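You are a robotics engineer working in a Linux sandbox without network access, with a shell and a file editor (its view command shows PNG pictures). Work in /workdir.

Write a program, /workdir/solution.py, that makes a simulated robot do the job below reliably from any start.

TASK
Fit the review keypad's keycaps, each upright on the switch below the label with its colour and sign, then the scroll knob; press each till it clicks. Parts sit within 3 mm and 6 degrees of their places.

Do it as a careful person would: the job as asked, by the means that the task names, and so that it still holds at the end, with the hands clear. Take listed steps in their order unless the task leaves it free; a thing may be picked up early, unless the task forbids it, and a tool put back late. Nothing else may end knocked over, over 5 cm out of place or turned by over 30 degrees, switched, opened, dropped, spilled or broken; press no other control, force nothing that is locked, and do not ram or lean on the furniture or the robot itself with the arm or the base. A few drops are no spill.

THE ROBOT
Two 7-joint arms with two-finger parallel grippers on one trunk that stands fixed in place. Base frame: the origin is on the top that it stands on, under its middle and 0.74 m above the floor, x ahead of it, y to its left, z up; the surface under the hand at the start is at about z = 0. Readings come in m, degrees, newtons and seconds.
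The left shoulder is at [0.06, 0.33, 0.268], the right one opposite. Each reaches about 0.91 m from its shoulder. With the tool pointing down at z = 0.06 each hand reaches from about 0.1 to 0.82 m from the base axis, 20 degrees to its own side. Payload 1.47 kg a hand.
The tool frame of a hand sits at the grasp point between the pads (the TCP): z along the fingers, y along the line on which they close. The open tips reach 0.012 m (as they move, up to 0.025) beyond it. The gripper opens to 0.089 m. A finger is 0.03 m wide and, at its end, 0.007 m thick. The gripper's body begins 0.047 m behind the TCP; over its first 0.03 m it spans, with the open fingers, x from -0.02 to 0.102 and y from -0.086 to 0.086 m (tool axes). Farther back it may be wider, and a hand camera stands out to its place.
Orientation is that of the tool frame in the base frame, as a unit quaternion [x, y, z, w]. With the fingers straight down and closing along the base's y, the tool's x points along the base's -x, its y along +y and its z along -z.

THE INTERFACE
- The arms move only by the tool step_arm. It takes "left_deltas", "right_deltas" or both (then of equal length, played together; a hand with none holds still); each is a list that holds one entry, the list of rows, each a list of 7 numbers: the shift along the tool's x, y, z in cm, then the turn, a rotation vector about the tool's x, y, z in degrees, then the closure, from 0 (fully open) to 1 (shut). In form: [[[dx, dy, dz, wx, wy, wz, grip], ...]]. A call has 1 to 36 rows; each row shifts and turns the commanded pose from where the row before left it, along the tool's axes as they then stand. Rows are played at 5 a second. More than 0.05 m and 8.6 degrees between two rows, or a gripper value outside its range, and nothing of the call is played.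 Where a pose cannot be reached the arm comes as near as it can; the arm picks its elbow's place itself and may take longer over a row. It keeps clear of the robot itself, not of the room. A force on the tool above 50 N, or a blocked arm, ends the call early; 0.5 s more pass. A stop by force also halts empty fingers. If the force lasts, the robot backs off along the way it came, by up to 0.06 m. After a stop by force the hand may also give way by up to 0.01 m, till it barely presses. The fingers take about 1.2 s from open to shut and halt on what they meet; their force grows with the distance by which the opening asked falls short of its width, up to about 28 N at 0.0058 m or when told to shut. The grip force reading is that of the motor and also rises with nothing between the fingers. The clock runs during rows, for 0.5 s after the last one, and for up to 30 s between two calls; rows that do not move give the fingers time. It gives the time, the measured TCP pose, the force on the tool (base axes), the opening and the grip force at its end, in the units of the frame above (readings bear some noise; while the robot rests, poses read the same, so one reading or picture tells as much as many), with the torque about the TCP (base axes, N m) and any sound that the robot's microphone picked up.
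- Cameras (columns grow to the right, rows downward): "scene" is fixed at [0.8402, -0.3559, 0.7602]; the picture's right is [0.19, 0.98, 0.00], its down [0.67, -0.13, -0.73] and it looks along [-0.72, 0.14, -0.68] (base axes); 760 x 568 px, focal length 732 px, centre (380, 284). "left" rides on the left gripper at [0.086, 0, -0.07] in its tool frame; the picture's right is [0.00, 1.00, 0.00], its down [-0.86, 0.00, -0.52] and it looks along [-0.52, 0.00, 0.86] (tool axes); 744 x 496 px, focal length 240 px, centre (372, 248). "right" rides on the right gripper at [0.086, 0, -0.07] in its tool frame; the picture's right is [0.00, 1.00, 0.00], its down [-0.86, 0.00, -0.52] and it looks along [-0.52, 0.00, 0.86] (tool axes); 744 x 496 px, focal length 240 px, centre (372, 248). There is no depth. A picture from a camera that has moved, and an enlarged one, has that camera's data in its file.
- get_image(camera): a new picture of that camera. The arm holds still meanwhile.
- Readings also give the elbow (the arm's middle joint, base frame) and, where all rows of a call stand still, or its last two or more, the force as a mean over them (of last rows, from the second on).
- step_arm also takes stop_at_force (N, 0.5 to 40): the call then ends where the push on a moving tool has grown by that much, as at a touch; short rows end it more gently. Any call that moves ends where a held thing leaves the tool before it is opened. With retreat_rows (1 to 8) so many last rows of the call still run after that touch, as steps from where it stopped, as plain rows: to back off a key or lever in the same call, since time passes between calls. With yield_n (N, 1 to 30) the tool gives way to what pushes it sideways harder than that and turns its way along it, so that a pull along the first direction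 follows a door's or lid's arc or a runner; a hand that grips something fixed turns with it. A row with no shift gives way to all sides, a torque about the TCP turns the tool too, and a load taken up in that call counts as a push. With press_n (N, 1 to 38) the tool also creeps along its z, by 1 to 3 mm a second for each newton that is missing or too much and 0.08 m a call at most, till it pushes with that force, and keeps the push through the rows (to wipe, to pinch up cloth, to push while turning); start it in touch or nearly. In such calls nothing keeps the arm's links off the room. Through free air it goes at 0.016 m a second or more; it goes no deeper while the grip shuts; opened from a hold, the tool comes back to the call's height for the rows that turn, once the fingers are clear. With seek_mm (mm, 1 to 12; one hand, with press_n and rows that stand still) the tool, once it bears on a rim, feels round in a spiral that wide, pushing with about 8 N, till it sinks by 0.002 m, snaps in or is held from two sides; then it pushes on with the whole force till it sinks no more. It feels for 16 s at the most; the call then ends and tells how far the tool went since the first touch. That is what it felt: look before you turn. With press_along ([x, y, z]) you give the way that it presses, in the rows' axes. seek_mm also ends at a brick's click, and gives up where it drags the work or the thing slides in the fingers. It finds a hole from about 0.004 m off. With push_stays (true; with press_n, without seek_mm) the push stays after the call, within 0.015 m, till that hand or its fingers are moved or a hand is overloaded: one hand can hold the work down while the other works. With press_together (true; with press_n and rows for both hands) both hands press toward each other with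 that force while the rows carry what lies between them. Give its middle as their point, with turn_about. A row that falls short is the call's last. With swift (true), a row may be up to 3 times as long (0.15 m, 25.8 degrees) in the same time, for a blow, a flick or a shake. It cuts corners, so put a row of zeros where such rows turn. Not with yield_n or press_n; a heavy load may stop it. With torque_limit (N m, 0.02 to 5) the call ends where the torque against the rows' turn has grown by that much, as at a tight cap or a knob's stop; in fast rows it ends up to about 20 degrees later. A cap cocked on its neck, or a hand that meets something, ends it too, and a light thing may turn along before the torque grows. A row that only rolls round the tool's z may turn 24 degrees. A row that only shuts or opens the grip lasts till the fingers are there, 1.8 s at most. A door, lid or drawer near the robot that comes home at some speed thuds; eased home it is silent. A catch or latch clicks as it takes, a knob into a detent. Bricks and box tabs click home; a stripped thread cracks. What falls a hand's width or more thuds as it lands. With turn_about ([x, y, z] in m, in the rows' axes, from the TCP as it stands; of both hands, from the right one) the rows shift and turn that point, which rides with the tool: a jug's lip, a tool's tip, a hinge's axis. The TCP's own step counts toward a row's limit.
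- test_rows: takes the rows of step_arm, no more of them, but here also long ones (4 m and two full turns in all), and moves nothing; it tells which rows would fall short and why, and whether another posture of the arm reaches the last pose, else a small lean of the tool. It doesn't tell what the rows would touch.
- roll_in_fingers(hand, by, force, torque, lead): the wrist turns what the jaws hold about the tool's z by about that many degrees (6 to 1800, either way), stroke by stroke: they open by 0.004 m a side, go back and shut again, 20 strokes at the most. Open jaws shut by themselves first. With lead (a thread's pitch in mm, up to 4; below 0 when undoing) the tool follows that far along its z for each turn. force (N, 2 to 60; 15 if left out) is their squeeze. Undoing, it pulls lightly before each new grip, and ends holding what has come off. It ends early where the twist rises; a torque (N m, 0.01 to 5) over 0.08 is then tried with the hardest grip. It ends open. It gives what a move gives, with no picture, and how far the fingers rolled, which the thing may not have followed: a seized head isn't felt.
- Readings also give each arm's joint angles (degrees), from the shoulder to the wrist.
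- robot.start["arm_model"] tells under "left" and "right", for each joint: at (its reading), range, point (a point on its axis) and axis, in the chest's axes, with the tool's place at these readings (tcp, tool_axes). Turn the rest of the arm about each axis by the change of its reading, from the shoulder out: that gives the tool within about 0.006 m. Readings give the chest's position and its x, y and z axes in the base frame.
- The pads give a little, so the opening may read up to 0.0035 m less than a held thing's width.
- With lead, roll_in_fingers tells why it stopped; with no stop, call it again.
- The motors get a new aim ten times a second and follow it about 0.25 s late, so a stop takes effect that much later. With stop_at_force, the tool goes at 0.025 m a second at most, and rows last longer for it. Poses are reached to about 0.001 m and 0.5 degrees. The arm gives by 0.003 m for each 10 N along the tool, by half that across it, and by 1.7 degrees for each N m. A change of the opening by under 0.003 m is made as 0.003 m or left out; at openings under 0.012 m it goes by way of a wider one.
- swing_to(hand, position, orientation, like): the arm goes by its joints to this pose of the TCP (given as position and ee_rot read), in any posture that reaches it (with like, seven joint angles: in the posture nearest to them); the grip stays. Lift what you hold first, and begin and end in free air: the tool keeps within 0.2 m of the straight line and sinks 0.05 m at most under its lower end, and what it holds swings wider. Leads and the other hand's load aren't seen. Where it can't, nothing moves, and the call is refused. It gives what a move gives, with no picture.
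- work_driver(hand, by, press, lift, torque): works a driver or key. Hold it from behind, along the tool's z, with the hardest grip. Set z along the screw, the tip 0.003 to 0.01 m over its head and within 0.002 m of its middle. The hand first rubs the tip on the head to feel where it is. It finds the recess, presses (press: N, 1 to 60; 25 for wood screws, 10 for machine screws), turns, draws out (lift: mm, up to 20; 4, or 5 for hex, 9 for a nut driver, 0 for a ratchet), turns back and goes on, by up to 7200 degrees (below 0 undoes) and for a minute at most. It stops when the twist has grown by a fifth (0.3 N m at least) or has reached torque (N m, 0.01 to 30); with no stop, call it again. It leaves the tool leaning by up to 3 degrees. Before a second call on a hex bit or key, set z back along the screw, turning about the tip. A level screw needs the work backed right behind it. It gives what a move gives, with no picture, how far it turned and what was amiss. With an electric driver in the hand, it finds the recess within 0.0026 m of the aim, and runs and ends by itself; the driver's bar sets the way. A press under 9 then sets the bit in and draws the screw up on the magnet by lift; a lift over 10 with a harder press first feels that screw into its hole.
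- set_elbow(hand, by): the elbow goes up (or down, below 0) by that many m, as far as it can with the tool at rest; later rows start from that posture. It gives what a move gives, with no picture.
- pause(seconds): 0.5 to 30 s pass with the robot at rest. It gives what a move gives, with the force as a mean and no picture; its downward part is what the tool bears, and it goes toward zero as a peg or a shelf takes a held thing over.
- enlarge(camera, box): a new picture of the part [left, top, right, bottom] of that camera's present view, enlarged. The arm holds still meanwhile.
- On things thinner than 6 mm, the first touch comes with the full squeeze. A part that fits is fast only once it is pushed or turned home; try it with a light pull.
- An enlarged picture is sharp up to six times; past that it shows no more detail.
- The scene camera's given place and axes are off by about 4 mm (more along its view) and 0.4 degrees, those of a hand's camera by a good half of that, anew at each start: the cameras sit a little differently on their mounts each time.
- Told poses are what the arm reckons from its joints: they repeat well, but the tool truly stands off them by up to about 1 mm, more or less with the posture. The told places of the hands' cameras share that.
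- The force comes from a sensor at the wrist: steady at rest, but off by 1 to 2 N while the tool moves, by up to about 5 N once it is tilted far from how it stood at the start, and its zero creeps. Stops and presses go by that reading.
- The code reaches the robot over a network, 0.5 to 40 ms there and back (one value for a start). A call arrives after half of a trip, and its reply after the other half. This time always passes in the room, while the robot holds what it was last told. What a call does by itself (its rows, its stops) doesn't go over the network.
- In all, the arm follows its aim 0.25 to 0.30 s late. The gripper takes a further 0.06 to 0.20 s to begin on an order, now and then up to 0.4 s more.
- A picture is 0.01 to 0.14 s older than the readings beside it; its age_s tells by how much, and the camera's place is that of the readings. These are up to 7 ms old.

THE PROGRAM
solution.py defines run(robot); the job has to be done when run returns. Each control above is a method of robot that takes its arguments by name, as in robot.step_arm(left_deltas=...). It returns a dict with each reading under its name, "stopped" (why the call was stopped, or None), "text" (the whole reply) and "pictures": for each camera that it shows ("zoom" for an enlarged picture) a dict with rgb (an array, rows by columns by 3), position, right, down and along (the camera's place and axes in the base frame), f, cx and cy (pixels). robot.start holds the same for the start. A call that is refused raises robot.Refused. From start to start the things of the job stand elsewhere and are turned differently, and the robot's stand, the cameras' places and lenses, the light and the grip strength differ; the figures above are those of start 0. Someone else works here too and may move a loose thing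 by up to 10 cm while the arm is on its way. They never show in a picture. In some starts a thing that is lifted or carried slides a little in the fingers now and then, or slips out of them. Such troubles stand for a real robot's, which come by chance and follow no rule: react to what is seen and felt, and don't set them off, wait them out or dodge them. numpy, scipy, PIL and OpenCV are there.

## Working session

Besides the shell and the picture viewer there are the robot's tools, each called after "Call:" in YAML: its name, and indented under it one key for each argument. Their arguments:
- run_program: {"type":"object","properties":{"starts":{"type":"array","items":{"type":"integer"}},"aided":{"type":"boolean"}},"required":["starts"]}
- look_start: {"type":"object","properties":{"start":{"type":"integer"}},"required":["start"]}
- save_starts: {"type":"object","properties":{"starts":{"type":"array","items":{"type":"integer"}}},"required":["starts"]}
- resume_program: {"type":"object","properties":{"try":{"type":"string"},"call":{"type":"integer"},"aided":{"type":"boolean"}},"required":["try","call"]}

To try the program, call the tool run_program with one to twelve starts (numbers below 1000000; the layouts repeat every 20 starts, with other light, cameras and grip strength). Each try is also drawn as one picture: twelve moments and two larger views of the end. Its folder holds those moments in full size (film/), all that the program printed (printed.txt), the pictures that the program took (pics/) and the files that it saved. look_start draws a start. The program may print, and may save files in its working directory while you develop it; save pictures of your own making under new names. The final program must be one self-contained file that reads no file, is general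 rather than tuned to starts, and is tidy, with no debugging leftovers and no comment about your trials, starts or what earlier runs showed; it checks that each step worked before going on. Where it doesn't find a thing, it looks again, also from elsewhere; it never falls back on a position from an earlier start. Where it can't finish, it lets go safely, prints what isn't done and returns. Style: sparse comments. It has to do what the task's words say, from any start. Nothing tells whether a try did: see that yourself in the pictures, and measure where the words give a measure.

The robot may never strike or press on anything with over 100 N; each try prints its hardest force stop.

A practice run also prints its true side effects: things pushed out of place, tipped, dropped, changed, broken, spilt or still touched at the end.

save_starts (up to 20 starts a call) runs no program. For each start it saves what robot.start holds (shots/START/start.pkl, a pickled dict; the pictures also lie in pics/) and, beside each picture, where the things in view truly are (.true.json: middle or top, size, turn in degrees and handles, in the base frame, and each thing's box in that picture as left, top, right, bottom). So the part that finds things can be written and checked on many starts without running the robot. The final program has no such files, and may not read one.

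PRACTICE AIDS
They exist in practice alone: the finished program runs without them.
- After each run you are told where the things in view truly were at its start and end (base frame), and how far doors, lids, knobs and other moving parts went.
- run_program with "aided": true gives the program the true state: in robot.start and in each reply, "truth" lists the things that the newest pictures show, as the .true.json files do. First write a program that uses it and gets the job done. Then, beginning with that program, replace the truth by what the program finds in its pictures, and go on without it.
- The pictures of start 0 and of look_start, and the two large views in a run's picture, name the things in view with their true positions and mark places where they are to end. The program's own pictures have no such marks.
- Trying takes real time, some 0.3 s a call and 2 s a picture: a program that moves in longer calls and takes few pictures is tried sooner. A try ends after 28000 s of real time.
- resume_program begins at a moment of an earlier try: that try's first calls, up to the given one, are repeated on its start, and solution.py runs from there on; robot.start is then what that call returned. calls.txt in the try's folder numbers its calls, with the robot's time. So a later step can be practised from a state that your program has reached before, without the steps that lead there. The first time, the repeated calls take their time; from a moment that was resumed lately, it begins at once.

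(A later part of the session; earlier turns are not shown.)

Call:
run_program:
  starts: [13,0,2]

```text
start 13: the program ran to its end; ended at 782 s after 788 calls; force stops 0; side effects: none; picture: runs/014_start13/film.png
truly, at the start (base frame, m): review keypad middle [0.188, -0.035, 0.017], turned 114.0 degrees; one-star keycap middle [0.189, -0.24, 0.012], turned -88.0 degrees; two-star keycap middle [0.287, -0.335, 0.012], turned -102.0 degrees; three-star keycap middle [0.232, -0.376, 0.012], turned -4.0 degrees; four-star keycap middle [0.238, -0.288, 0.012], turned -90.0 degrees; five-star keycap middle [0.293, -0.248, 0.012], turned -99.0 degrees; remove keycap middle [0.336, -0.377, 0.012], turned -91.0 degrees; report keycap middle [0.344, -0.257, 0.012], turned -98.0 degrees; reply keycap middle [0.34, -0.317, 0.012], turned -94.0 degrees; up keycap middle [0.183, -0.328, 0.012], turned -94.0 degrees; down keycap middle [0.241, -0.244, 0.012], turned -94.0 degrees; undo keycap middle [0.284, -0.379, 0.012], turned 176.0 degrees; done keycap middle [0.186, -0.284, 0.012], turned -85.0 degrees; scroll knob middle [0.18, -0.372, 0.013], turned -94.0 degrees; index card middle [0.24, -0.64, 0.0], turned -6.0 degrees; left mouse button middle [0.405, 0.06, 0.031], slid to -0.0 (shut 0.0, open 0.001)
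truly, at the end (base frame, m): review keypad middle [0.188, -0.035, 0.017], turned 114.0 degrees; one-star keycap middle [0.184, -0.116, 0.032], turned 114.0 degrees; two-star keycap middle [0.172, -0.09, 0.032], turned 114.0 degrees; three-star keycap middle [0.161, -0.065, 0.032], turned 114.0 degrees; four-star keycap middle [0.15, -0.039, 0.032], turned 114.0 degrees; five-star keycap middle [0.138, -0.013, 0.032], turned 114.0 degrees; remove keycap middle [0.218, -0.091, 0.032], turned 114.0 degrees; report keycap middle [0.199, -0.048, 0.032], turned 115.0 degrees; reply keycap middle [0.18, -0.005, 0.032], turned 114.0 degrees; up keycap middle [0.26, -0.082, 0.032], turned 114.0 degrees; down keycap middle [0.249, -0.057, 0.032], turned 114.0 degrees; undo keycap middle [0.227, -0.005, 0.032], turned 114.0 degrees; done keycap middle [0.215, 0.02, 0.032], turned 114.0 degrees; scroll knob middle [0.347, -0.257, 0.015], turned -93.0 degrees; tripod lamp middle [0.704, -0.153, 0.174], turned -90.0 degrees; lamp button middle [0.703, -0.162, 0.201], slid to -0.0 (shut 0.0, open 0.002)
truly, parts that move: left mouse button slides from 0 (shut) to 1 (open) mm: -0 at the start, -0 to -0 on the way, -0 at the end; letter f key slides from 0 (shut) to 1 (open) mm: -0 at the start, -0 to -0 on the way, -0 at the end; letter d key slides from 0 (shut) to 1 (open) mm: -0 at the start, -0 to -0 on the way, -0 at the end; right mouse button slides from 0 (shut) to 1 (open) mm: -0 at the start, -0 to -0 on the way, -0 at the end; right arrow key slides from 0 (shut) to 1 (open) mm: -0 at the start, -0 to -0 on the way, -0 at the end; lamp button slides from 0 (shut) to 2 (open) mm: -0 at the start, -0 to -0 on the way, -0 at the end
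71., 135., 153., -42., 138.]), array([ 33.,  28.,  44., 114., 154., -48., -23.]))
[1321| 710]   taken [ 344.49 -257.73   20.81] yaw -95.6 tilt [0. 0.] [0.95 0.62] open 0.0221 J [ -54.   73.   98.  143.  107.  -82. -175.]
[1334| 714]    held #140 [ 0.22 -0.66 14.84] d [ 0.36 -0.66 -2.25  0.62 -0.41  0.75] [0.95 0.9 ]
[1335| 714]    pad #141 [ 0.2  -0.04 -0.   -0.1   0.02 -0.  ] [364.     0.97]
[1342| 717]    held #142 [ 0.99 -0.7  14.1 ] d [-0.77 -0.02  0.73 -0.51  0.95 -0.34] [0.98 0.85]
[1343| 717]    pad #143 [-0.06  0.05 -0.16 -0.06  0.01 -0.  ] [303.     0.94]
[1350| 721]    settled [-0.9  -0.15  0.27 -0.14  0.14 -0.06]
[1354| 723]    press 7 [-0.85 -0.56 -1.03 -0.07  0.24 -0.12] F [ 0.8 -1.6  5.8]
[1355| 723]    pad #144 [-0.03  0.11 -0.04  0.04  0.02 -0.  ] [271.     0.92]
[1356| 723]    held #145 [ 1.01 -0.71 14.08] d [-0.01 -0.01  0.02  0.04 -0.07  0.02] [0.99 0.94]
[1356| 723]   IN done [-0.18  0.21 -1.16 -0.14  0.08 -0.12]
[1366| 729]    press 8 [-0.28  0.31  1.95] F [ 0.6 -0.6  8. ]
[1369| 731]    press 16 [-0.27  0.08  1.74] F [ 0.3 -2.9 17.5]
[1372| 732]    stop/heard: None snap [216.1  19.2  64.2] open 0.0 ['mount', 'press_home', 'press']
[1372| 732]    press 24 [-0.38 -0.07  0.64] F [-0.1 -1.6 21.6]
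[1374| 733] == mount knob try 0
[1384| 733]   route None
[1391| 733]   route ('yaw -0 -> -0', array([ -94.,   35.,   99.,  157.,  144.,  -58., -140.]), array([ -30.,   39.,   55.,  114.,  154.,  -64., -141.]))
[1407| 750]   taken [ 167.56 -374.77   20.67] yaw 0.0 tilt [0. 0.] [0.99 0.69] open 0.024 J [ -91.   50.  100.  159.  134.  -68. -126.]
[1418| 755]    stop/heard: stopped in row 7 (right hand): the force on the tool changed by as much as was asked; the commanded pose now lies on the row's line, as far along as the tool got None [ 358.1 -256.7   36.6] open 0.024 ['mount', 'restage', 'lay_down']
knob: moved to where it can be taken the right way
[1435| 764]    pad #148 None [33.    0.14]
[1436| 764]    pad #149 None [39.    0.07]
[1437| 764]    pad #150 None [47.    0.13]
[1446| 768]    pad #152 None [55.   0.1]
[1447| 768]    pad #153 None [53.   0.1]
[1448| 768]    pad #154 None [65.    0.11]
[1459| 775]    pad #156 None [19.    0.08]
[1460| 775]    pad #157 None [50.    0.16]
[1461| 775]    pad #158 None [73.    0.15]
[1469| 780]    pad #160 None [113.     0.19]
[1470| 780]    pad #161 None [51.    0.16]
[1471| 780]    pad #162 None [81.    0.18]
Giving up: the keypad is nowhere to be seen
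Not done: the knob is not fitted.
[1473| 782] end

start 0: the program ran to its end; ended at 533 s after 494 calls; force stops 0; side effects: none; picture: runs/014_start0/film.png
truly, at the start (base frame, m): review keypad middle [0.196, -0.027, 0.017], turned 169.0 degrees; one-star keycap middle [0.253, -0.178, 0.012], turned -86.0 degrees; two-star keycap middle [0.355, -0.269, 0.012], turned -100.0 degrees; three-star keycap middle [0.301, -0.311, 0.012], turned -2.0 degrees; four-star keycap middle [0.304, -0.223, 0.012], turned -88.0 degrees; five-star keycap middle [0.357, -0.181, 0.012], turned -97.0 degrees; remove keycap middle [0.405, -0.308, 0.012], turned -89.0 degrees; report keycap middle [0.409, -0.188, 0.012], turned -96.0 degrees; reply keycap middle [0.407, -0.248, 0.012], turned -92.0 degrees; up keycap middle [0.251, -0.266, 0.012], turned -92.0 degrees; down keycap middle [0.305, -0.179, 0.012], turned -92.0 degrees; undo keycap middle [0.353, -0.313, 0.012], turned 178.0 degrees; done keycap middle [0.252, -0.222, 0.012], turned -83.0 degrees; scroll knob middle [0.249, -0.31, 0.013], turned -92.0 degrees; mug middle [0.549, -0.04, 0.038], turned -115.0 degrees; right mouse button middle [0.46, 0.089, 0.023], slid to -0.0 (shut 0.0, open 0.001)
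truly, at the end (base frame, m): review keypad middle [0.196, -0.027, 0.017], turned 169.0 degrees; one-star keycap middle [0.26, -0.077, 0.032], turned 169.0 degrees; two-star keycap middle [0.232, -0.072, 0.032], turned 169.0 degrees; three-star keycap middle [0.205, -0.067, 0.032], turned 169.0 degrees; four-star keycap middle [0.177, -0.061, 0.032], turned 169.0 degrees; five-star keycap middle [0.15, -0.056, 0.032], turned 169.0 degrees; remove keycap middle [0.259, -0.034, 0.032], turned 169.0 degrees; report keycap middle [0.213, -0.025, 0.032], turned 169.0 degrees; reply keycap middle [0.167, -0.016, 0.032], turned 169.0 degrees; up keycap middle [0.276, 0.005, 0.032], turned 169.0 degrees; down keycap middle [0.248, 0.011, 0.032], turned 168.0 degrees; undo keycap middle [0.193, 0.021, 0.032], turned 169.0 degrees; done keycap middle [0.166, 0.026, 0.032], turned 169.0 degrees; scroll knob middle [0.128, -0.042, 0.035], turned -31.0 degrees; note sheet middle [0.352, 0.319, 0.009], its own corners [[0.335, 0.211, 0.003], [0.452, 0.276, 0.012], [0.369, 0.427, 0.012], [0.252, 0.361, 0.001]], 100% lying open; booklet middle [0.343, 0.332, 0.007], its own corners [[0.339, 0.206, 0.003], [0.346, 0.21, 0.005], [0.234, 0.388, 0.001], [0.228, 0.384, 0.0]], 52% lying open
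truly, parts that move: right mouse button slides from 0 (shut) to 1 (open) mm: -0 at the start, -0 to -0 on the way, -0 at the end; desk fan vanes turns from 0 (shut) to 180 (open) degrees: 0 at the start, 0 to 0 on the way, 0 at the end; left mouse button slides from 0 (shut) to 1 (open) mm: -0 at the start, -0 to -0 on the way, -0 at the end; right arrow key slides from 0 (shut) to 1 (open) mm: -0 at the start, -0 to -0 on the way, -0 at the end
 -0.15]
[ 846| 466]    press 8 [-0.09  0.04  1.45] F [-0.1  0.   6.8]
[ 849| 467]    press 16 [-0.1  -0.16  1.15] F [-1.5 -2.4 18. ]
[ 852| 469]    stop/heard: None snap [274.6   5.7  64.1] open 0.0 ['mount', 'press_home', 'press']
[ 852| 469]    press 24 [ 0.38 -0.01  0.15] F [-1.9 -2.3 24.6]
[ 854| 470] == mount knob try 0
[ 856| 470]   route ('yaw -90 -> -11', array([-92.,  32., 118., 158., 139., -46., -30.]), array([ 10.,  31.,  85., 138., 137., -48., -43.]))
[ 872| 483]   taken [ 249.11 -309.27   21.24] yaw -0.0 tilt [0. 0.] [0.99 0.71] open 0.0241 J [-88.  39. 116. 160. 132. -50. -21.]
[ 879| 486]    held #112 [ 0.3   0.16 13.26] d [-0.15  0.66 -1.91  1.37  0.19 -0.04] [0.78 0.88]
[ 881| 486]    pad #113 [-0.5  -0.07  0.09  0.13 -0.04  0.  ] [383.   1.]
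[ 886| 489]    held #114 [ 0.17  0.11 13.33] d [ 0.05  0.13 -0.08 -0.16 -0.17 -0.02] [0.71 0.79]
[ 888| 489]    pad #115 [-0.07 -0.26 -0.08 -0.03  0.02 -0.02] [355.   1.]
[ 892| 492]    settled [ 0.34 -0.04  0.15 -0.22 -0.12 -0.16]
[ 895| 494]    press 7 [ 0.96 -0.8  -7.33 -0.11 -0.13  0.  ] F [0.3 0.  6.1]
[ 896| 494]    pad #116 [ 0.07  0.11 -0.07  0.02 -0.04  0.02] [344.   1.]
[ 898| 494]    held #117 [ 0.2   0.19 13.35] d [-0.08 -0.03 -0.02  0.29  0.04 -0.  ] [0.8  0.83]
[ 898| 494]   IN knob [ 0.1  -1.72 -7.38 -0.15 -0.48  0.01]
[ 907| 500]    press 8 [ 0.63 -0.79  7.39] F [0.3 0.4 7.5]
[ 910| 502]    press 16 [ 0.6  -2.39  6.9 ] F [ 1.   1.3 15.7]
[ 913| 504]    press 24 [ 0.34 -4.11  6.03] F [-0.8  2.7 22.3]
[ 916| 505]    press 31 [ 0.19 -5.57  5.28] F [-0.3  2.6 31. ]
[ 919| 507]    stop/heard: stopped in row 5 (right hand): the arm was blocked (forearm on the robot's body); the commanded pose is now the measured one None [114.7 -38.9  71.6] open 0.0 ['mount', 'press_home', 'press']
[ 919| 507]    press 38 [-0.42 -5.82  5.66] F [ 0.2 -0.8 -0.3]
knob: it didn't click
[ 930| 513]    pad #119 None [124.     0.27]
[ 931| 513]    pad #120 None [144.     0.25]
[ 932| 513]    pad #121 None [150.     0.28]
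[ 940| 518]    pad #123 None [116.     0.22]
[ 941| 518]    pad #124 None [129.     0.21]
[ 942| 518]    pad #125 None [107.    0.2]
[ 952| 525]    pad #127 None [120.     0.28]
[ 953| 525]    pad #128 None [104.     0.18]
[ 954| 525]    pad #129 None [120.     0.35]
[ 961| 529]    pad #131 None [127.     0.23]
[ 962| 529]    pad #132 None [136.     0.22]
[ 963| 529]    pad #133 None [155.     0.27]
Giving up: the keypad is nowhere to be seen
Not done: the knob is not clicked home.
[ 966| 533] end

start 2: the program ran to its end; ended at 535 s after 521 calls; force stops 0; side effects: none; picture: runs/014_start2/film.png
truly, at the start (base frame, m): review keypad middle [0.21, -0.044, 0.017], turned 1.0 degrees; one-star keycap middle [0.229, -0.195, 0.012], turned -73.0 degrees; two-star keycap middle [0.347, -0.262, 0.012], turned -87.0 degrees; three-star keycap middle [0.304, -0.315, 0.012], turned 11.0 degrees; four-star keycap middle [0.288, -0.228, 0.012], turned -75.0 degrees; five-star keycap middle [0.331, -0.175, 0.012], turned -84.0 degrees; remove keycap middle [0.405, -0.289, 0.012], turned -76.0 degrees; report keycap middle [0.383, -0.171, 0.012], turned -83.0 degrees; reply keycap middle [0.394, -0.23, 0.012], turned -79.0 degrees; up keycap middle [0.245, -0.281, 0.012], turned -79.0 degrees; down keycap middle [0.28, -0.185, 0.012], turned -79.0 degrees; undo keycap middle [0.355, -0.305, 0.012], turned -169.0 degrees; done keycap middle [0.237, -0.238, 0.012], turned -70.0 degrees; scroll knob middle [0.253, -0.324, 0.013], turned -79.0 degrees; mug middle [0.549, -0.04, 0.038], turned -115.0 degrees; right mouse button middle [0.46, 0.089, 0.023], slid to -0.0 (shut 0.0, open 0.001)
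truly, at the end (base frame, m): review keypad middle [0.21, -0.044, 0.017], turned 1.0 degrees; one-star keycap middle [0.138, -0.008, 0.032], turned 1.0 degrees; two-star keycap middle [0.166, -0.008, 0.032], turned 1.0 degrees; three-star keycap middle [0.194, -0.007, 0.032], turned 1.0 degrees; four-star keycap middle [0.222, -0.007, 0.032], turned 0.0 degrees; five-star keycap middle [0.25, -0.007, 0.032], turned 1.0 degrees; remove keycap middle [0.147, -0.05, 0.032], turned 0.0 degrees; report keycap middle [0.194, -0.049, 0.032], turned 1.0 degrees; reply keycap middle [0.241, -0.049, 0.032], turned 0.0 degrees; up keycap middle [0.139, -0.092, 0.032], turned 1.0 degrees; down keycap middle [0.167, -0.092, 0.032], turned 0.0 degrees; undo keycap middle [0.223, -0.091, 0.032], turned 1.0 degrees; done keycap middle [0.251, -0.091, 0.032], turned 1.0 degrees; scroll knob middle [0.285, -0.011, 0.033], turned -33.0 degrees; computer mouse middle [0.425, 0.106, 0.018], turned -77.0 degrees; right mouse button middle [0.46, 0.089, 0.023], slid to -0.0 (shut 0.0, open 0.001)
truly, parts that move: right mouse button slides from 0 (shut) to 1 (open) mm: -0 at the start, -0 to -0 on the way, -0 at the end; left mouse button slides from 0 (shut) to 1 (open) mm: -0 at the start, -0 to -0 on the way, -0 at the end
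06  0.36 13.54] d [-0.13 -0.02 -0.13 -0.08 -0.17  0.07] [0.97 1.  ]
[ 895| 474]    pad #124 [ 0.06 -0.31 -0.18 -0.01 -0.02  0.  ] [337.   1.]
[ 899| 476]    settled [-0.06 -0.29 -0.21  0.2   0.15  0.03]
[ 903| 478]    press 7 [-0.94  0.51 -3.41  0.2   0.15  0.03] F [-1.   0.3  0.3]
[ 906| 480]    held #125 [ 0.51  0.34 12.98] d [ 0.57  0.02  0.57  0.07 -0.57 -0.05] [0.98 1.  ]
[ 907| 480]    pad #126 [-0.02  0.01 -0.01  0.01 -0.01  0.01] [334.   1.]
[ 910| 482]    settled [ 0.29 -0.01  0.21  0.49 -0.31  0.21]
[ 914| 484]    press 7 [-0.22  0.59 -2.19  0.49 -0.31  0.21] F [-0.9 -0.5 -0.6]
[ 915| 484]    pad #127 [ 0.08  0.08  0.02 -0.03  0.   -0.01] [307.   1.]
[ 916| 484]    held #128 [ 0.48  0.34 13.01] d [-0.03 -0.   -0.03  0.07  0.23 -0.03] [0.98 1.  ]
[ 916| 484]   IN up [ 0.54  0.03 -1.82  0.66 -0.61  0.11]
[ 924| 490]    press 8 [-0.19  1.03  1.52] F [-0.2 -0.5  9.3]
[ 927| 491]    press 16 [-0.14  1.18  1.32] F [-0.6 -1.7 16.1]
[ 930| 493]    stop/heard: None snap [138.1 -90.9  64.2] open 0.0 ['mount', 'press_home', 'press']
[ 930| 493]    press 24 [-0.34  0.83  0.22] F [-0.1 -1.5 21.9]
[ 931| 494] == mount knob try 0
[ 935| 494]   route ('yaw 135 -> -180', array([-95.,  34., 116., 158., 137., -47., 103.]), array([ 14.,  34.,  55., 113., 144., -52.,  88.]))
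[ 954| 510]   taken [ 253.56 -323.96   21.32] yaw -0.0 tilt [0. 0.] [0.99 0.7 ] open 0.0235 J [-108.   21.  123.  155.  152.  -40.   83.]
[ 961| 513]    held #130 [-2.07  0.28 14.21] d [ 1.61 -1.19 -1.53 -1.15 -0.81  0.01] [0.68 0.93]
[ 963| 513]    pad #131 [ 0.25  0.14  0.06  0.14 -0.11  0.02] [347.     0.97]
[ 968| 516]    held #132 [-1.93  0.28 14.08] d [-0.1   0.09  0.13  0.08 -0.16  0.  ] [0.66 0.93]
[ 969| 516]    pad #133 [ 0.07  0.05 -0.05 -0.01  0.   -0.02] [356.     0.96]
[ 971| 518]    settled [-0.18  0.03 -0.   -0.14  0.02  0.14]
[ 976| 520]    press 7 [-1.4   0.02  0.96 -0.14 -0.1   0.  ] F [0.7 0.  0.9]
[ 977| 520]    pad #134 [ 0.03 -0.26  0.12 -0.   -0.01  0.01] [308.     0.95]
[ 978| 520]    held #135 [-1.71  0.28 13.94] d [-0.15  0.15  0.15 -1.06 -0.91 -0.01] [0.65 0.77]
[ 978| 520]   IN knob [-0.63  0.    1.23  0.08 -1.4  -0.  ]
[ 987| 526]    press 8 [0.18 0.49 1.29] F [-0.9 -2.5 12.1]
[ 990| 527]    press 16 [0.18 0.54 1.19] F [-1.1 -2.  14.6]
[ 993| 529]    press 24 [0.08 0.54 0.99] F [-0.2 -2.9 25.4]
[ 997| 530]    stop/heard: None snap [285.2 -10.5  66.2] open 0.0 ['mount', 'press_home', 'press']
[ 997| 530]    press 31 [0.17 0.23 0.19] F [-0.1 -2.8 31.9]
[1003| 535] end
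```

```bash
cd /workdir; for s in 13 0 2; do echo "#### $s"; grep -v -E "^\[.*(pad #|held #|press (8|16|24|31)|  at |snap)" runs/014_start$s/printed.txt | cut -c1-190 | sed -E 's/ +/ /g' | grep -v -E "settled|route \(|taken" | head -90; done
```

```text
#### 13
[ 12| 8] keypad [188.75 -35.15 20. ] yaw 113.7 tilt [0. 0.]
[ 36| 28] calib [-0.01 0.68 0.94 0.09 -1.32 -0.94 0. -1.07 0.01] res 0.7 [189.58 -34.75 19.91] yaw 113.7 tilt [ 0.07 -0.01]
[ 53| 32] tile #17 [ 0.3 -0.3] two:0.94 three:0.97 four:0.96 five:0.95 remove:0.92 report:0.91 reply:0.96 reply:0.89 up:0.98 down:0.98 undo:0.98
[ 57| 32] tile #18 [ 0.45 -0.3 ] report:0.90
[ 61| 32] tile #19 [ 0.15 -0.3 ] one:0.98 three:0.95 four:0.95 up:0.98 up:0.97 down:0.98 down:0.97 done:0.98 knob:0.99
[ 61| 32] == mount report try 0
[ 103| 63] press 7 [-1.27 -0.74 -0.37 0.21 -0.18 -0.08] F [ 0.3 -0.5 7.8]
[ 105| 63] IN report [-0.33 -0.11 -0.57 0.13 -0.22 -0.12]
[ 117| 71] == mount remove try 0
[ 130| 82] swing True [-81. 26. 86. 139. 141. -45. 126.] [-79. 22. 82. 139. 146. -43. 120.]
[ 169| 102] press 7 [-1.05 -0.42 -0.42 0.22 0.2 0.05] F [0.9 0.6 6.3]
[ 171| 102] IN remove [-0.29 0.29 -0.65 0.02 0.22 -0.08]
[ 187| 113] == mount reply try 0
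[ 248| 142] press 7 [-1.1 -0.68 -0.36 0.22 -0.3 -0.17] F [-0.1 -0.4 8.2]
[ 251| 142] IN reply [ 0.3 0.18 -1. 0.18 0.02 -0.18]
[ 267| 153] == mount five try 0
[ 307| 178] press 7 [-1.38 0.19 -2.89 0.38 -0.18 0.15] F [0.5 1.8 4.9]
[ 320| 184] press 7 [-0.09 -0.33 -4.02 -0.06 0.05 0.16] F [ 0.4 -0.8 6. ]
[ 333| 191] press 7 [ 0.63 -0.3 -4.02 0.11 0.1 0.15] F [ 1.3 -0.2 8.4]
[ 344| 197] press 7 [-1.49 -0.45 -0.2 -0.03 0.05 -0.41] F [0.9 0.1 4.7]
[ 346| 197] IN five [-0.83 0.22 -0.14 -0.07 0.04 -0.42]
[ 363| 208] == mount undo try 0
[ 415| 231] press 7 [ 0.58 0.22 -4.56 -0.14 0.07 0.18] F [-0.6 -0.3 4.5]
[ 436| 238] press 7 [-0.25 -0.22 -1.1 -0.17 0.05 0.13] F [-0.4 0.1 1.8]
[ 439| 238] IN undo [-1.1 0.25 -0.68 0.16 0.06 0.15]
[ 463| 249] == mount two try 0
[ 530| 276] press 7 [ 0.04 -0.2 -0.69 -0.23 -0.22 -0.26] F [-0.1 -1.1 7.6]
[ 532| 276] IN two [-0.3 0.28 -0.74 0.01 -0.34 -0.18]
[ 551| 286] == mount down try 0
[ 599| 312] press 7 [-0.33 -0.38 -0.75 -0.24 0.06 0.12] F [-0.9 -0.2 3.6]
[ 601| 312] IN down [-0.67 0.16 -0.95 -0.18 0.06 0.16]
[ 618| 322] == mount four try 0
four: the fingers didn't shut on it
[ 641| 337] keypad [189.17 -35.98 20. ] yaw 113.7 tilt [0. 0.]
[ 645| 340] tile #80 [ 0.24 -0.29] one:0.99 three:0.95 four:0.95 up:0.98 done:0.98 knob:0.99
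[ 645| 340] == mount three try 0
[ 655| 348] no glide [-175. 13. 161. 156. 174. -36. 175.] every row is in reach
[ 666| 358] swing True [ -79. -23. 50. 159. -152. -39. 131.] [ -80. -24. 51. 159. -151. -40. 129.]
[ 697| 375] press 7 [-0.04 0.3 -4.69 -0.26 0.26 -0.21] F [0.2 0. 6.7]
[ 711| 382] press 7 [ 0.03 -0.5 -1.03 -0.2 0.15 0.34] F [-0.5 -1.3 8.1]
[ 713| 382] IN three [-0.13 0.27 -1.09 -0.23 0.18 0.28]
[ 729| 392] == mount one try 0
[ 769| 417] press 7 [-0.1 -0.06 -0.55 0.28 0.32 -0.3 ] F [-0.7 -1.4 7.5]
[ 770| 417] IN one [-0. 0.47 -1.11 0.34 0.92 -0.18]
[ 783| 426] == mount done try 0
[ 784| 426] route None
[ 795| 431] no glide [ -39. -32. 81. 147. -135. -48. 73.] right hand would fall short: row 4, 5 (row 4: the arm would meet the robot's body; short by 0.107 m and 51.0 degrees; anot
[ 799| 433] swing False [ 39. -4. 16. 157. 163. -44. -26.] [ -26. -41. 55. 132. -147. -77. 78.]
[ 809| 443] swing True [ 80. -4. -24. 158. 160. -45. -22.] [ 82. -4. -26. 158. 160. -45. -22.]
[ 828| 454] stop/heard: stopped in row 7 (right hand): the force on the tool changed by as much as was asked; the commanded pose now lies on the row's line, as far along as the tool got N
[ 839| 460] keypad [189.13 -35.94 20. ] yaw 113.7 tilt [0. 0.]
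[ 842| 463] tile #100 [ 0.35 -0.26] four:0.96 done:0.97
[ 842| 463] == mount up try 0
[ 844| 463] route None
[ 854| 468] no glide [-71. 17. 126. 106. 167. -84. 57.] right hand would fall short: row 4, 5 (row 4: joint 5, 7 at its end (1 is at the shoulder); short by 0.083 m and 28.0 degrees; an
[ 854| 468] swing False [-104. 24. 116. 159. 155. -47. -140.] [-71. 17. 126. 106. 167. -84. 57.]
[ 860| 474] swing True [ 80. -29. -66. 160. 151. -49. -134.] [ 79. -29. -65. 160. 151. -49. -134.]
[ 883| 485] stop/heard: stopped in row 7 (right hand): the force on the tool changed by as much as was asked; the commanded pose now lies on the row's line, as far along as the tool got N
[ 897| 493] keypad [189.48 -35.7 20. ] yaw 113.7 tilt [0. 0.]
[ 900| 496] tile #104 [ 0.34 -0.38] four:0.94 up:0.97 done:0.98
[ 900| 496] == mount done try 1
[ 918| 506] no glide [ 137. -18. -114. 134. 156. -41. 127.] right hand would fall short: row 4, 5 (row 4: joint 1 at its end (1 is at the shoulder); short by 0.065 m and 42.0 degrees
[ 922| 508] swing False [ 28. 30. 50. 114. 149. -49. -19.] [117. -15. -93. 131. 160. -50. 123.]
[ 925| 509] swing False [ 26. -3. 40. 146. 3. 36. 130.] [100. -22. -68. 120. 158. -70. 127.]
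[ 926| 509] swing False [-13. -11. 81. 145. 18. 38. 119.] [100. -22. -68. 120. 158. -70. 127.]
[ 929| 511] swing False [ 28. 30. 50. 114. 149. -49. -19.] [112. -17. -73. 116. 163. -70. 131.]
[ 930| 511] swing False [ 26. -3. 40. 146. 3. 36. 130.] [112. -17. -73. 116. 163. -70. 131.]
[ 930| 511] swing False [-13. -11. 81. 145. 18. 38. 119.] [112. -17. -73. 116. 163. -70. 131.]
[ 932| 511] no glide [112. -17. -73. 116. 163. -70. 131.] right hand would fall short: row 4, 5 (row 4: joint 1 at its end (1 is at the shoulder); short by 0.071 m and 47.0 degrees; anoth
done: the arm finds no way there
[ 941| 516] stop/heard: stopped in row 7 (right hand): the force on the tool changed by as much as was asked; the commanded pose now lies on the row's line, as far along as the tool got N
[ 952| 523] keypad [189.17 -35.74 20. ] yaw 113.7 tilt [0. 0.]
[ 956| 525] tile #108 [ 0.35 -0.26] four:0.95 up:0.97 done:0.98
[ 956| 525] == mount up try 1
[ 999| 548] press 7 [ 0.05 -0.19 -0.52 -0.23 -0.02 0.03] F [-1.3 -1.4 7.1]
[1000| 548] IN up [-0.06 0.28 -1.12 -0.17 0.41 0.09]
[1017| 559] == mount four try 1
four: it has been moved
[1032| 568] keypad [189.34 -35.53 20. ] yaw 113.7 tilt [0. 0.]
[1035| 570] tile #119 [ 0.26 -0.38] four:0.93 done:0.97 knob:0.99
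[1035| 570] == mount done try 2
[1051| 580] no glide [ 128. -24. -100. 137. 145. -44. 140.] right hand would fall short: row 4, 5 (row 4: joint 1 at its end (1 is at the shoulder); short by 0.066 m and 44.0 degrees
[1053| 581] swing False [ 28. 30. 50. 114. 150. -49. -19.] [114. -22. -85. 133. 152. -53. 133.]
[1056| 582] swing False [ 26. -3. 40. 146. 3. 36. 130.] [ 99. -25. -66. 122. 156. -71. 130.]
[1057| 582] swing False [-14. -11. 81. 145. 18. 38. 119.] [ 99. -25. -66. 122. 156. -71. 130.]
[1061| 584] swing False [ 28. 30. 50. 114. 150. -49. -19.] [112. -17. -73. 116. 163. -70. 131.]
[1061| 584] swing False [ 26. -3. 40. 146. 3. 36. 130.] [112. -17. -73. 116. 163. -70. 131.]
[1062| 584] swing False [-14. -11. 81. 145. 18. 38. 119.] [112. -17. -73. 116. 163. -70. 131.]
[1063| 584] no glide [112. -17. -73. 116. 163. -70. 131.] right hand would fall short: row 4, 5 (row 4: joint 1 at its end (1 is at the shoulder); short by 0.071 m and 47.0 degrees; anoth
done: the arm finds no way there
#### 0
[ 11| 7] keypad [198.25 -25.78 20. ] yaw 169.0 tilt [0. 0.]
[ 36| 28] calib [ 0.13 0.07 -2.52 2.49 0.78 0.56 2.32 0.11 -0.09] res 0.8 [196.09 -25.51 19.99] yaw 169.0 tilt [0.03 0.04]
[ 51| 32] tile #17 [ 0.3 -0.3] one:0.98 two:0.96 three:0.94 four:0.94 five:0.92 up:0.98 up:0.98 down:0.99 down:0.98 undo:0.98 done:0.97 knob:0.99
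[ 55| 32] tile #18 [ 0.45 -0.3 ] remove:0.94 report:0.97 reply:0.91
[ 55| 32] == mount report try 0
[ 96| 60] press 7 [ 0.56 1.16 0.35 -0.04 -0.06 0.49] F [-2. -4.6 11.9]
[ 98| 60] IN report [-0.3 0.02 0.34 0.01 -0.18 0.39]
[ 102| 63] == mount reply try 0
[ 143| 87] press 7 [ 0.69 -0.82 -4.21 0.1 -0.07 -0.41] F [-0.3 -0.8 8.8]
[ 156| 94] press 7 [ 0.61 -0.44 -4.07 0.11 -0.06 0.14] F [0. 0.1 5.9]
[ 170| 101] press 7 [ 1.68 -0.52 -4.38 -0.09 0.41 0.03] F [-0.7 -0.7 8.6]
[ 183| 108] press 7 [ 0.08 1.24 -0.45 -0.26 -0.05 -0. ] F [1.4 1.1 0.5]
[ 185| 108] IN reply [-0.44 0.2 -1.18 -0.2 0.36 0.02]
[ 201| 119] == mount remove try 0
[ 260| 146] press 7 [ 0.33 -0.27 -0.73 -0.48 -0.22 -0.09] F [0.4 0.5 4.5]
[ 262| 146] IN remove [ 0. -0.25 -0.77 -0.45 -0.13 0. ]
[ 278| 156] == mount five try 0
[ 290| 167] swing True [-21. 23. 59. 126. 151. -45. -26.] [-23. 24. 61. 127. 149. -45. -25.]
[ 322| 184] press 7 [ 0.12 0.3 -0.2 -0.08 -0.3 0.14] F [ 0. -0.4 6.9]
[ 324| 184] IN five [-0.48 0.07 -0.37 -0.06 -0.35 0.21]
[ 339| 195] == mount two try 0
[ 379| 218] press 7 [ 0.16 0.34 -0.45 0.1 0. 0.17] F [-0.3 -0.1 5.8]
[ 381| 218] IN two [-0.65 0.32 -0.44 0.18 -0.09 0.35]
[ 405| 229] == mount undo try 0
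[ 473| 255] press 7 [ 0.15 0.83 -0.24 -0.3 -0.06 -0.43] F [-0.5 -2.5 10.3]
[ 475| 255] IN undo [-0.73 -0.36 -0.25 -0.27 -0.06 -0.28]
[ 494| 264] stop/heard: stopped in row 2 (right hand): the held thing left the tool; the commanded pose is now the measured one None [190.6 12.7 76.4] open 0.0 ['mount', 'press_home']
[ 494| 264] == mount down try 0
[ 545| 288] press 7 [-0.59 0.13 -0.51 -0.04 0.17 -0.02] F [-0.2 0.5 5.4]
[ 547| 288] IN down [-0.8 0.21 -0.61 0.04 0.13 -0.01]
[ 562| 297] == mount four try 0
[ 613| 324] press 7 [ 0.14 0.45 -0.95 -0.17 -0.03 0.39] F [ 0.2 -0.8 2.2]
[ 615| 324] IN four [-0.88 -0.38 -0.5 -0.1 -0.02 0.42]
[ 624| 331] == mount one try 0
[ 659| 352] press 7 [-0.33 0.35 -0.63 0.38 0.1 0.26] F [-0.4 -1.2 6.5]
[ 661| 352] IN one [ 0.44 0.53 -1.64 0.52 0.94 0.34]
[ 674| 361] == mount three try 0
[ 715| 386] press 7 [ 0.32 -1.38 -4.3 -0.62 0.13 -0.36] F [ 0.2 -0.7 8.6]
[ 728| 393] press 7 [ 0.11 0.77 -0.84 0.01 0.08 0.31] F [ 1.2 -0.5 1.2]
[ 729| 393] IN three [-0.4 -0.23 -1.43 -0.06 0.69 0.13]
[ 744| 403] == mount done try 0
[ 781| 426] press 7 [ 0.11 -0.24 -0.82 -0.03 0.25 -0.18] F [-0.6 0.5 5.5]
[ 783| 426] IN done [-0.49 -0.1 -0.73 -0.34 0.3 -0.06]
[ 799| 436] == mount up try 0
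[ 836| 460] press 7 [-0.25 0.29 -0.29 -0.16 -0.27 -0.16] F [-0.6 -1.1 7.5]
[ 838| 460] IN up [-0.62 0.3 -0.72 -0.22 -0.36 -0.15]
[ 854| 470] == mount knob try 0
[ 895| 494] press 7 [ 0.96 -0.8 -7.33 -0.11 -0.13 0. ] F [0.3 0. 6.1]
[ 898| 494] IN knob [ 0.1 -1.72 -7.38 -0.15 -0.48 0.01]
[ 919| 507] stop/heard: stopped in row 5 (right hand): the arm was blocked (forearm on the robot's body); the commanded pose is now the measured one None [114.7 -38.9 71.6] open 0.0 ['mo
[ 919| 507] press 38 [-0.42 -5.82 5.66] F [ 0.2 -0.8 -0.3]
knob: it didn't click
Giving up: the keypad is nowhere to be seen
Not done: the knob is not clicked home.
[ 966| 533] end
#### 2
[ 11| 6] keypad [209.11 -44.96 20. ] yaw 0.6 tilt [0. 0.]
[ 14| 6] no glide [-52. -72. 40. 124. 42. 115. 164.] right hand would fall short: row 1, 2, 3, 4, 5 (row 1: the arm would meet the robot's body; short by 0.05 m and 79.0 degrees; ano
[ 22| 15] swing True [ 5. -30. 52. 146. 28. 56. -143.] [ 9. -28. 49. 147. 26. 55. -141.]
[ 35| 24] calib [ 0.29 -0.39 -0.18 -5.52 0.52 0.26 1.48 0.18 0.98] res 1.1 [210.63 -44.87 19.96] yaw 0.7 tilt [-0.04 0.01]
[ 51| 28] tile #17 [ 0.3 -0.3] one:0.98 two:0.93 three:0.96 four:0.96 five:0.95 report:0.92 reply:0.95 up:0.98 up:0.98 down:0.98 down:0.98 undo:0.98 done:0.98 knob:0.99
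[ 56| 28] tile #18 [ 0.45 -0.3 ] remove:0.92 report:0.92 reply:0.97 undo:0.98
[ 56| 28] == mount report try 0
[ 94| 54] press 7 [-0.21 0.39 -1.2 -0.08 -0.44 -0.21] F [-0.6 -0.8 5.3]
[ 96| 54] IN report [-0.22 0.23 -0.67 -0.13 -0.38 -0.25]
[ 110| 64] == mount reply try 0
[ 149| 86] press 7 [ 0.01 -0.39 0.19 -0.24 -0.28 0.17] F [-2. -0.8 6.3]
[ 151| 86] IN reply [-0.04 -0.1 -0.02 -0.24 0.09 -0.02]
[ 155| 89] == mount remove try 0
[ 167| 99] swing True [-36. 24. 54. 123. 152. -45. -68.] [-38. 26. 57. 123. 150. -46. -66.]
[ 196| 114] press 7 [ 0.13 -0.56 -4.64 -0.33 0.25 0.2 ] F [0.1 0.1 6. ]
[ 210| 120] press 7 [ 0.33 0.03 -4.71 0.06 0.25 -0.37] F [-0.5 -0.5 6.6]
[ 227| 126] press 7 [ 0.83 -0.06 -7.28 -0.22 -0.33 -0.03] F [-0.4 -1.1 6.5]
[ 247| 133] press 7 [-0.7 0.32 -1.03 0.32 -0.21 0.08] F [-0.8 -0.8 1.8]
[ 249| 133] IN remove [ 0.29 0.17 -1.08 0.46 -0.04 0.06]
[ 264| 143] == mount five try 0
[ 311| 170] press 7 [-0.45 -0.35 -0.75 0.15 -0.21 -0.28] F [ 1.5 -0.8 4.9]
[ 312| 170] IN five [-0.22 -0.2 -0.43 0.13 -0.2 -0.33]
[ 325| 179] == mount undo try 0
[ 369| 204] press 7 [ 0.42 -0.39 -4.89 -0.21 0.23 -0.16] F [-0.4 -1.4 6.9]
[ 383| 211] press 7 [-0.41 -0.45 -3.98 -0.52 -0.18 0.21] F [-1.2 -2.1 6.1]
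[ 398| 216] press 7 [ 1.25 -0.36 -5.01 -0.04 0.41 0.19] F [-0.4 -0.9 6.7]
[ 420| 223] press 7 [-0.87 0.46 -1.16 0.26 -0.28 0.01] F [-1.5 -1.5 8.9]
[ 422| 223] IN undo [-0.16 -0.13 -0.61 0.45 -0.36 -0.09]
[ 442| 233] == mount two try 0
[ 498| 254] press 7 [ 0.23 -0.63 -4.04 0.01 -0.36 -0.21] F [-0.1 -0.8 8.2]
[ 514| 260] press 7 [ 0.13 -0.27 -4.25 -0.01 0.12 0.24] F [-0.2 -0.8 8. ]
[ 531| 266] press 7 [ 1.31 -0.79 -4.29 0.13 -0.37 -0.33] F [ 0.1 -0.3 7.7]
[ 547| 273] press 7 [-0.92 0.28 -0.75 -0.3 -0.01 0.04] F [-1. -0.3 2.8]
[ 549| 273] IN two [-0.38 -0.24 -0.43 -0.2 -0.2 -0.01]
[ 562| 282] == mount down try 0
[ 605| 304] press 7 [-0.14 0.05 -3.82 0.23 -0.34 0.09] F [-1.2 -1.3 5.6]
[ 617| 311] press 7 [-0.52 -0.02 -1.79 -0.22 -0.48 -0.05] F [-0.4 -0.2 -0.5]
[ 619| 311] IN down [ 0.13 -0.39 -1.52 -0.12 -0.51 -0.08]
[ 629| 318] == mount four try 0
[ 664| 338] press 7 [-0.77 0.3 -1.91 0.06 -0.15 0.23] F [-0.7 -0.6 0.3]
[ 666| 338] IN four [ 0.06 -0.06 -2.23 0.15 -0.29 0.2 ]
[ 677| 346] == mount three try 0
[ 713| 369] press 7 [-0.42 0.25 -0.94 0.1 -0.31 0.03] F [-0.4 -2.2 8.2]
[ 715| 369] IN three [ 0.92 0.02 -1.69 -0.69 0.42 -0.72]
[ 731| 379] == mount one try 0
[ 770| 403] press 7 [ 0.21 -0.47 -4.77 0.27 0.31 0.04] F [-0.2 -1. 7.8]
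[ 783| 410] press 7 [-0.69 0.37 -0.93 -0.09 -0.4 0.03] F [-2.3 -0.2 5.5]
[ 785| 410] IN one [ 0.84 0.22 -1.63 0.03 0.39 -0.13]
[ 801| 420] == mount done try 0
[ 837| 442] press 7 [ 0.08 -0.18 -2.46 -0.22 0.27 0.04] F [-0.2 -1.9 6.2]
[ 851| 448] press 7 [ 0.25 -0.21 -2.06 -0.2 0.15 -0.14] F [-0.5 -1.7 5.8]
[ 853| 448] IN done [ 0.58 -0.45 -1.75 -0.13 0. -0.22]
[ 866| 457] == mount up try 0
[ 903| 478] press 7 [-0.94 0.51 -3.41 0.2 0.15 0.03] F [-1. 0.3 0.3]
[ 914| 484] press 7 [-0.22 0.59 -2.19 0.49 -0.31 0.21] F [-0.9 -0.5 -0.6]
[ 916| 484] IN up [ 0.54 0.03 -1.82 0.66 -0.61 0.11]
[ 931| 494] == mount knob try 0
[ 976| 520] press 7 [-1.4 0.02 0.96 -0.14 -0.1 0. ] F [0.7 0. 0.9]
[ 978| 520] IN knob [-0.63 0. 1.23 0.08 -1.4 -0. ]
[1003| 535] end
```

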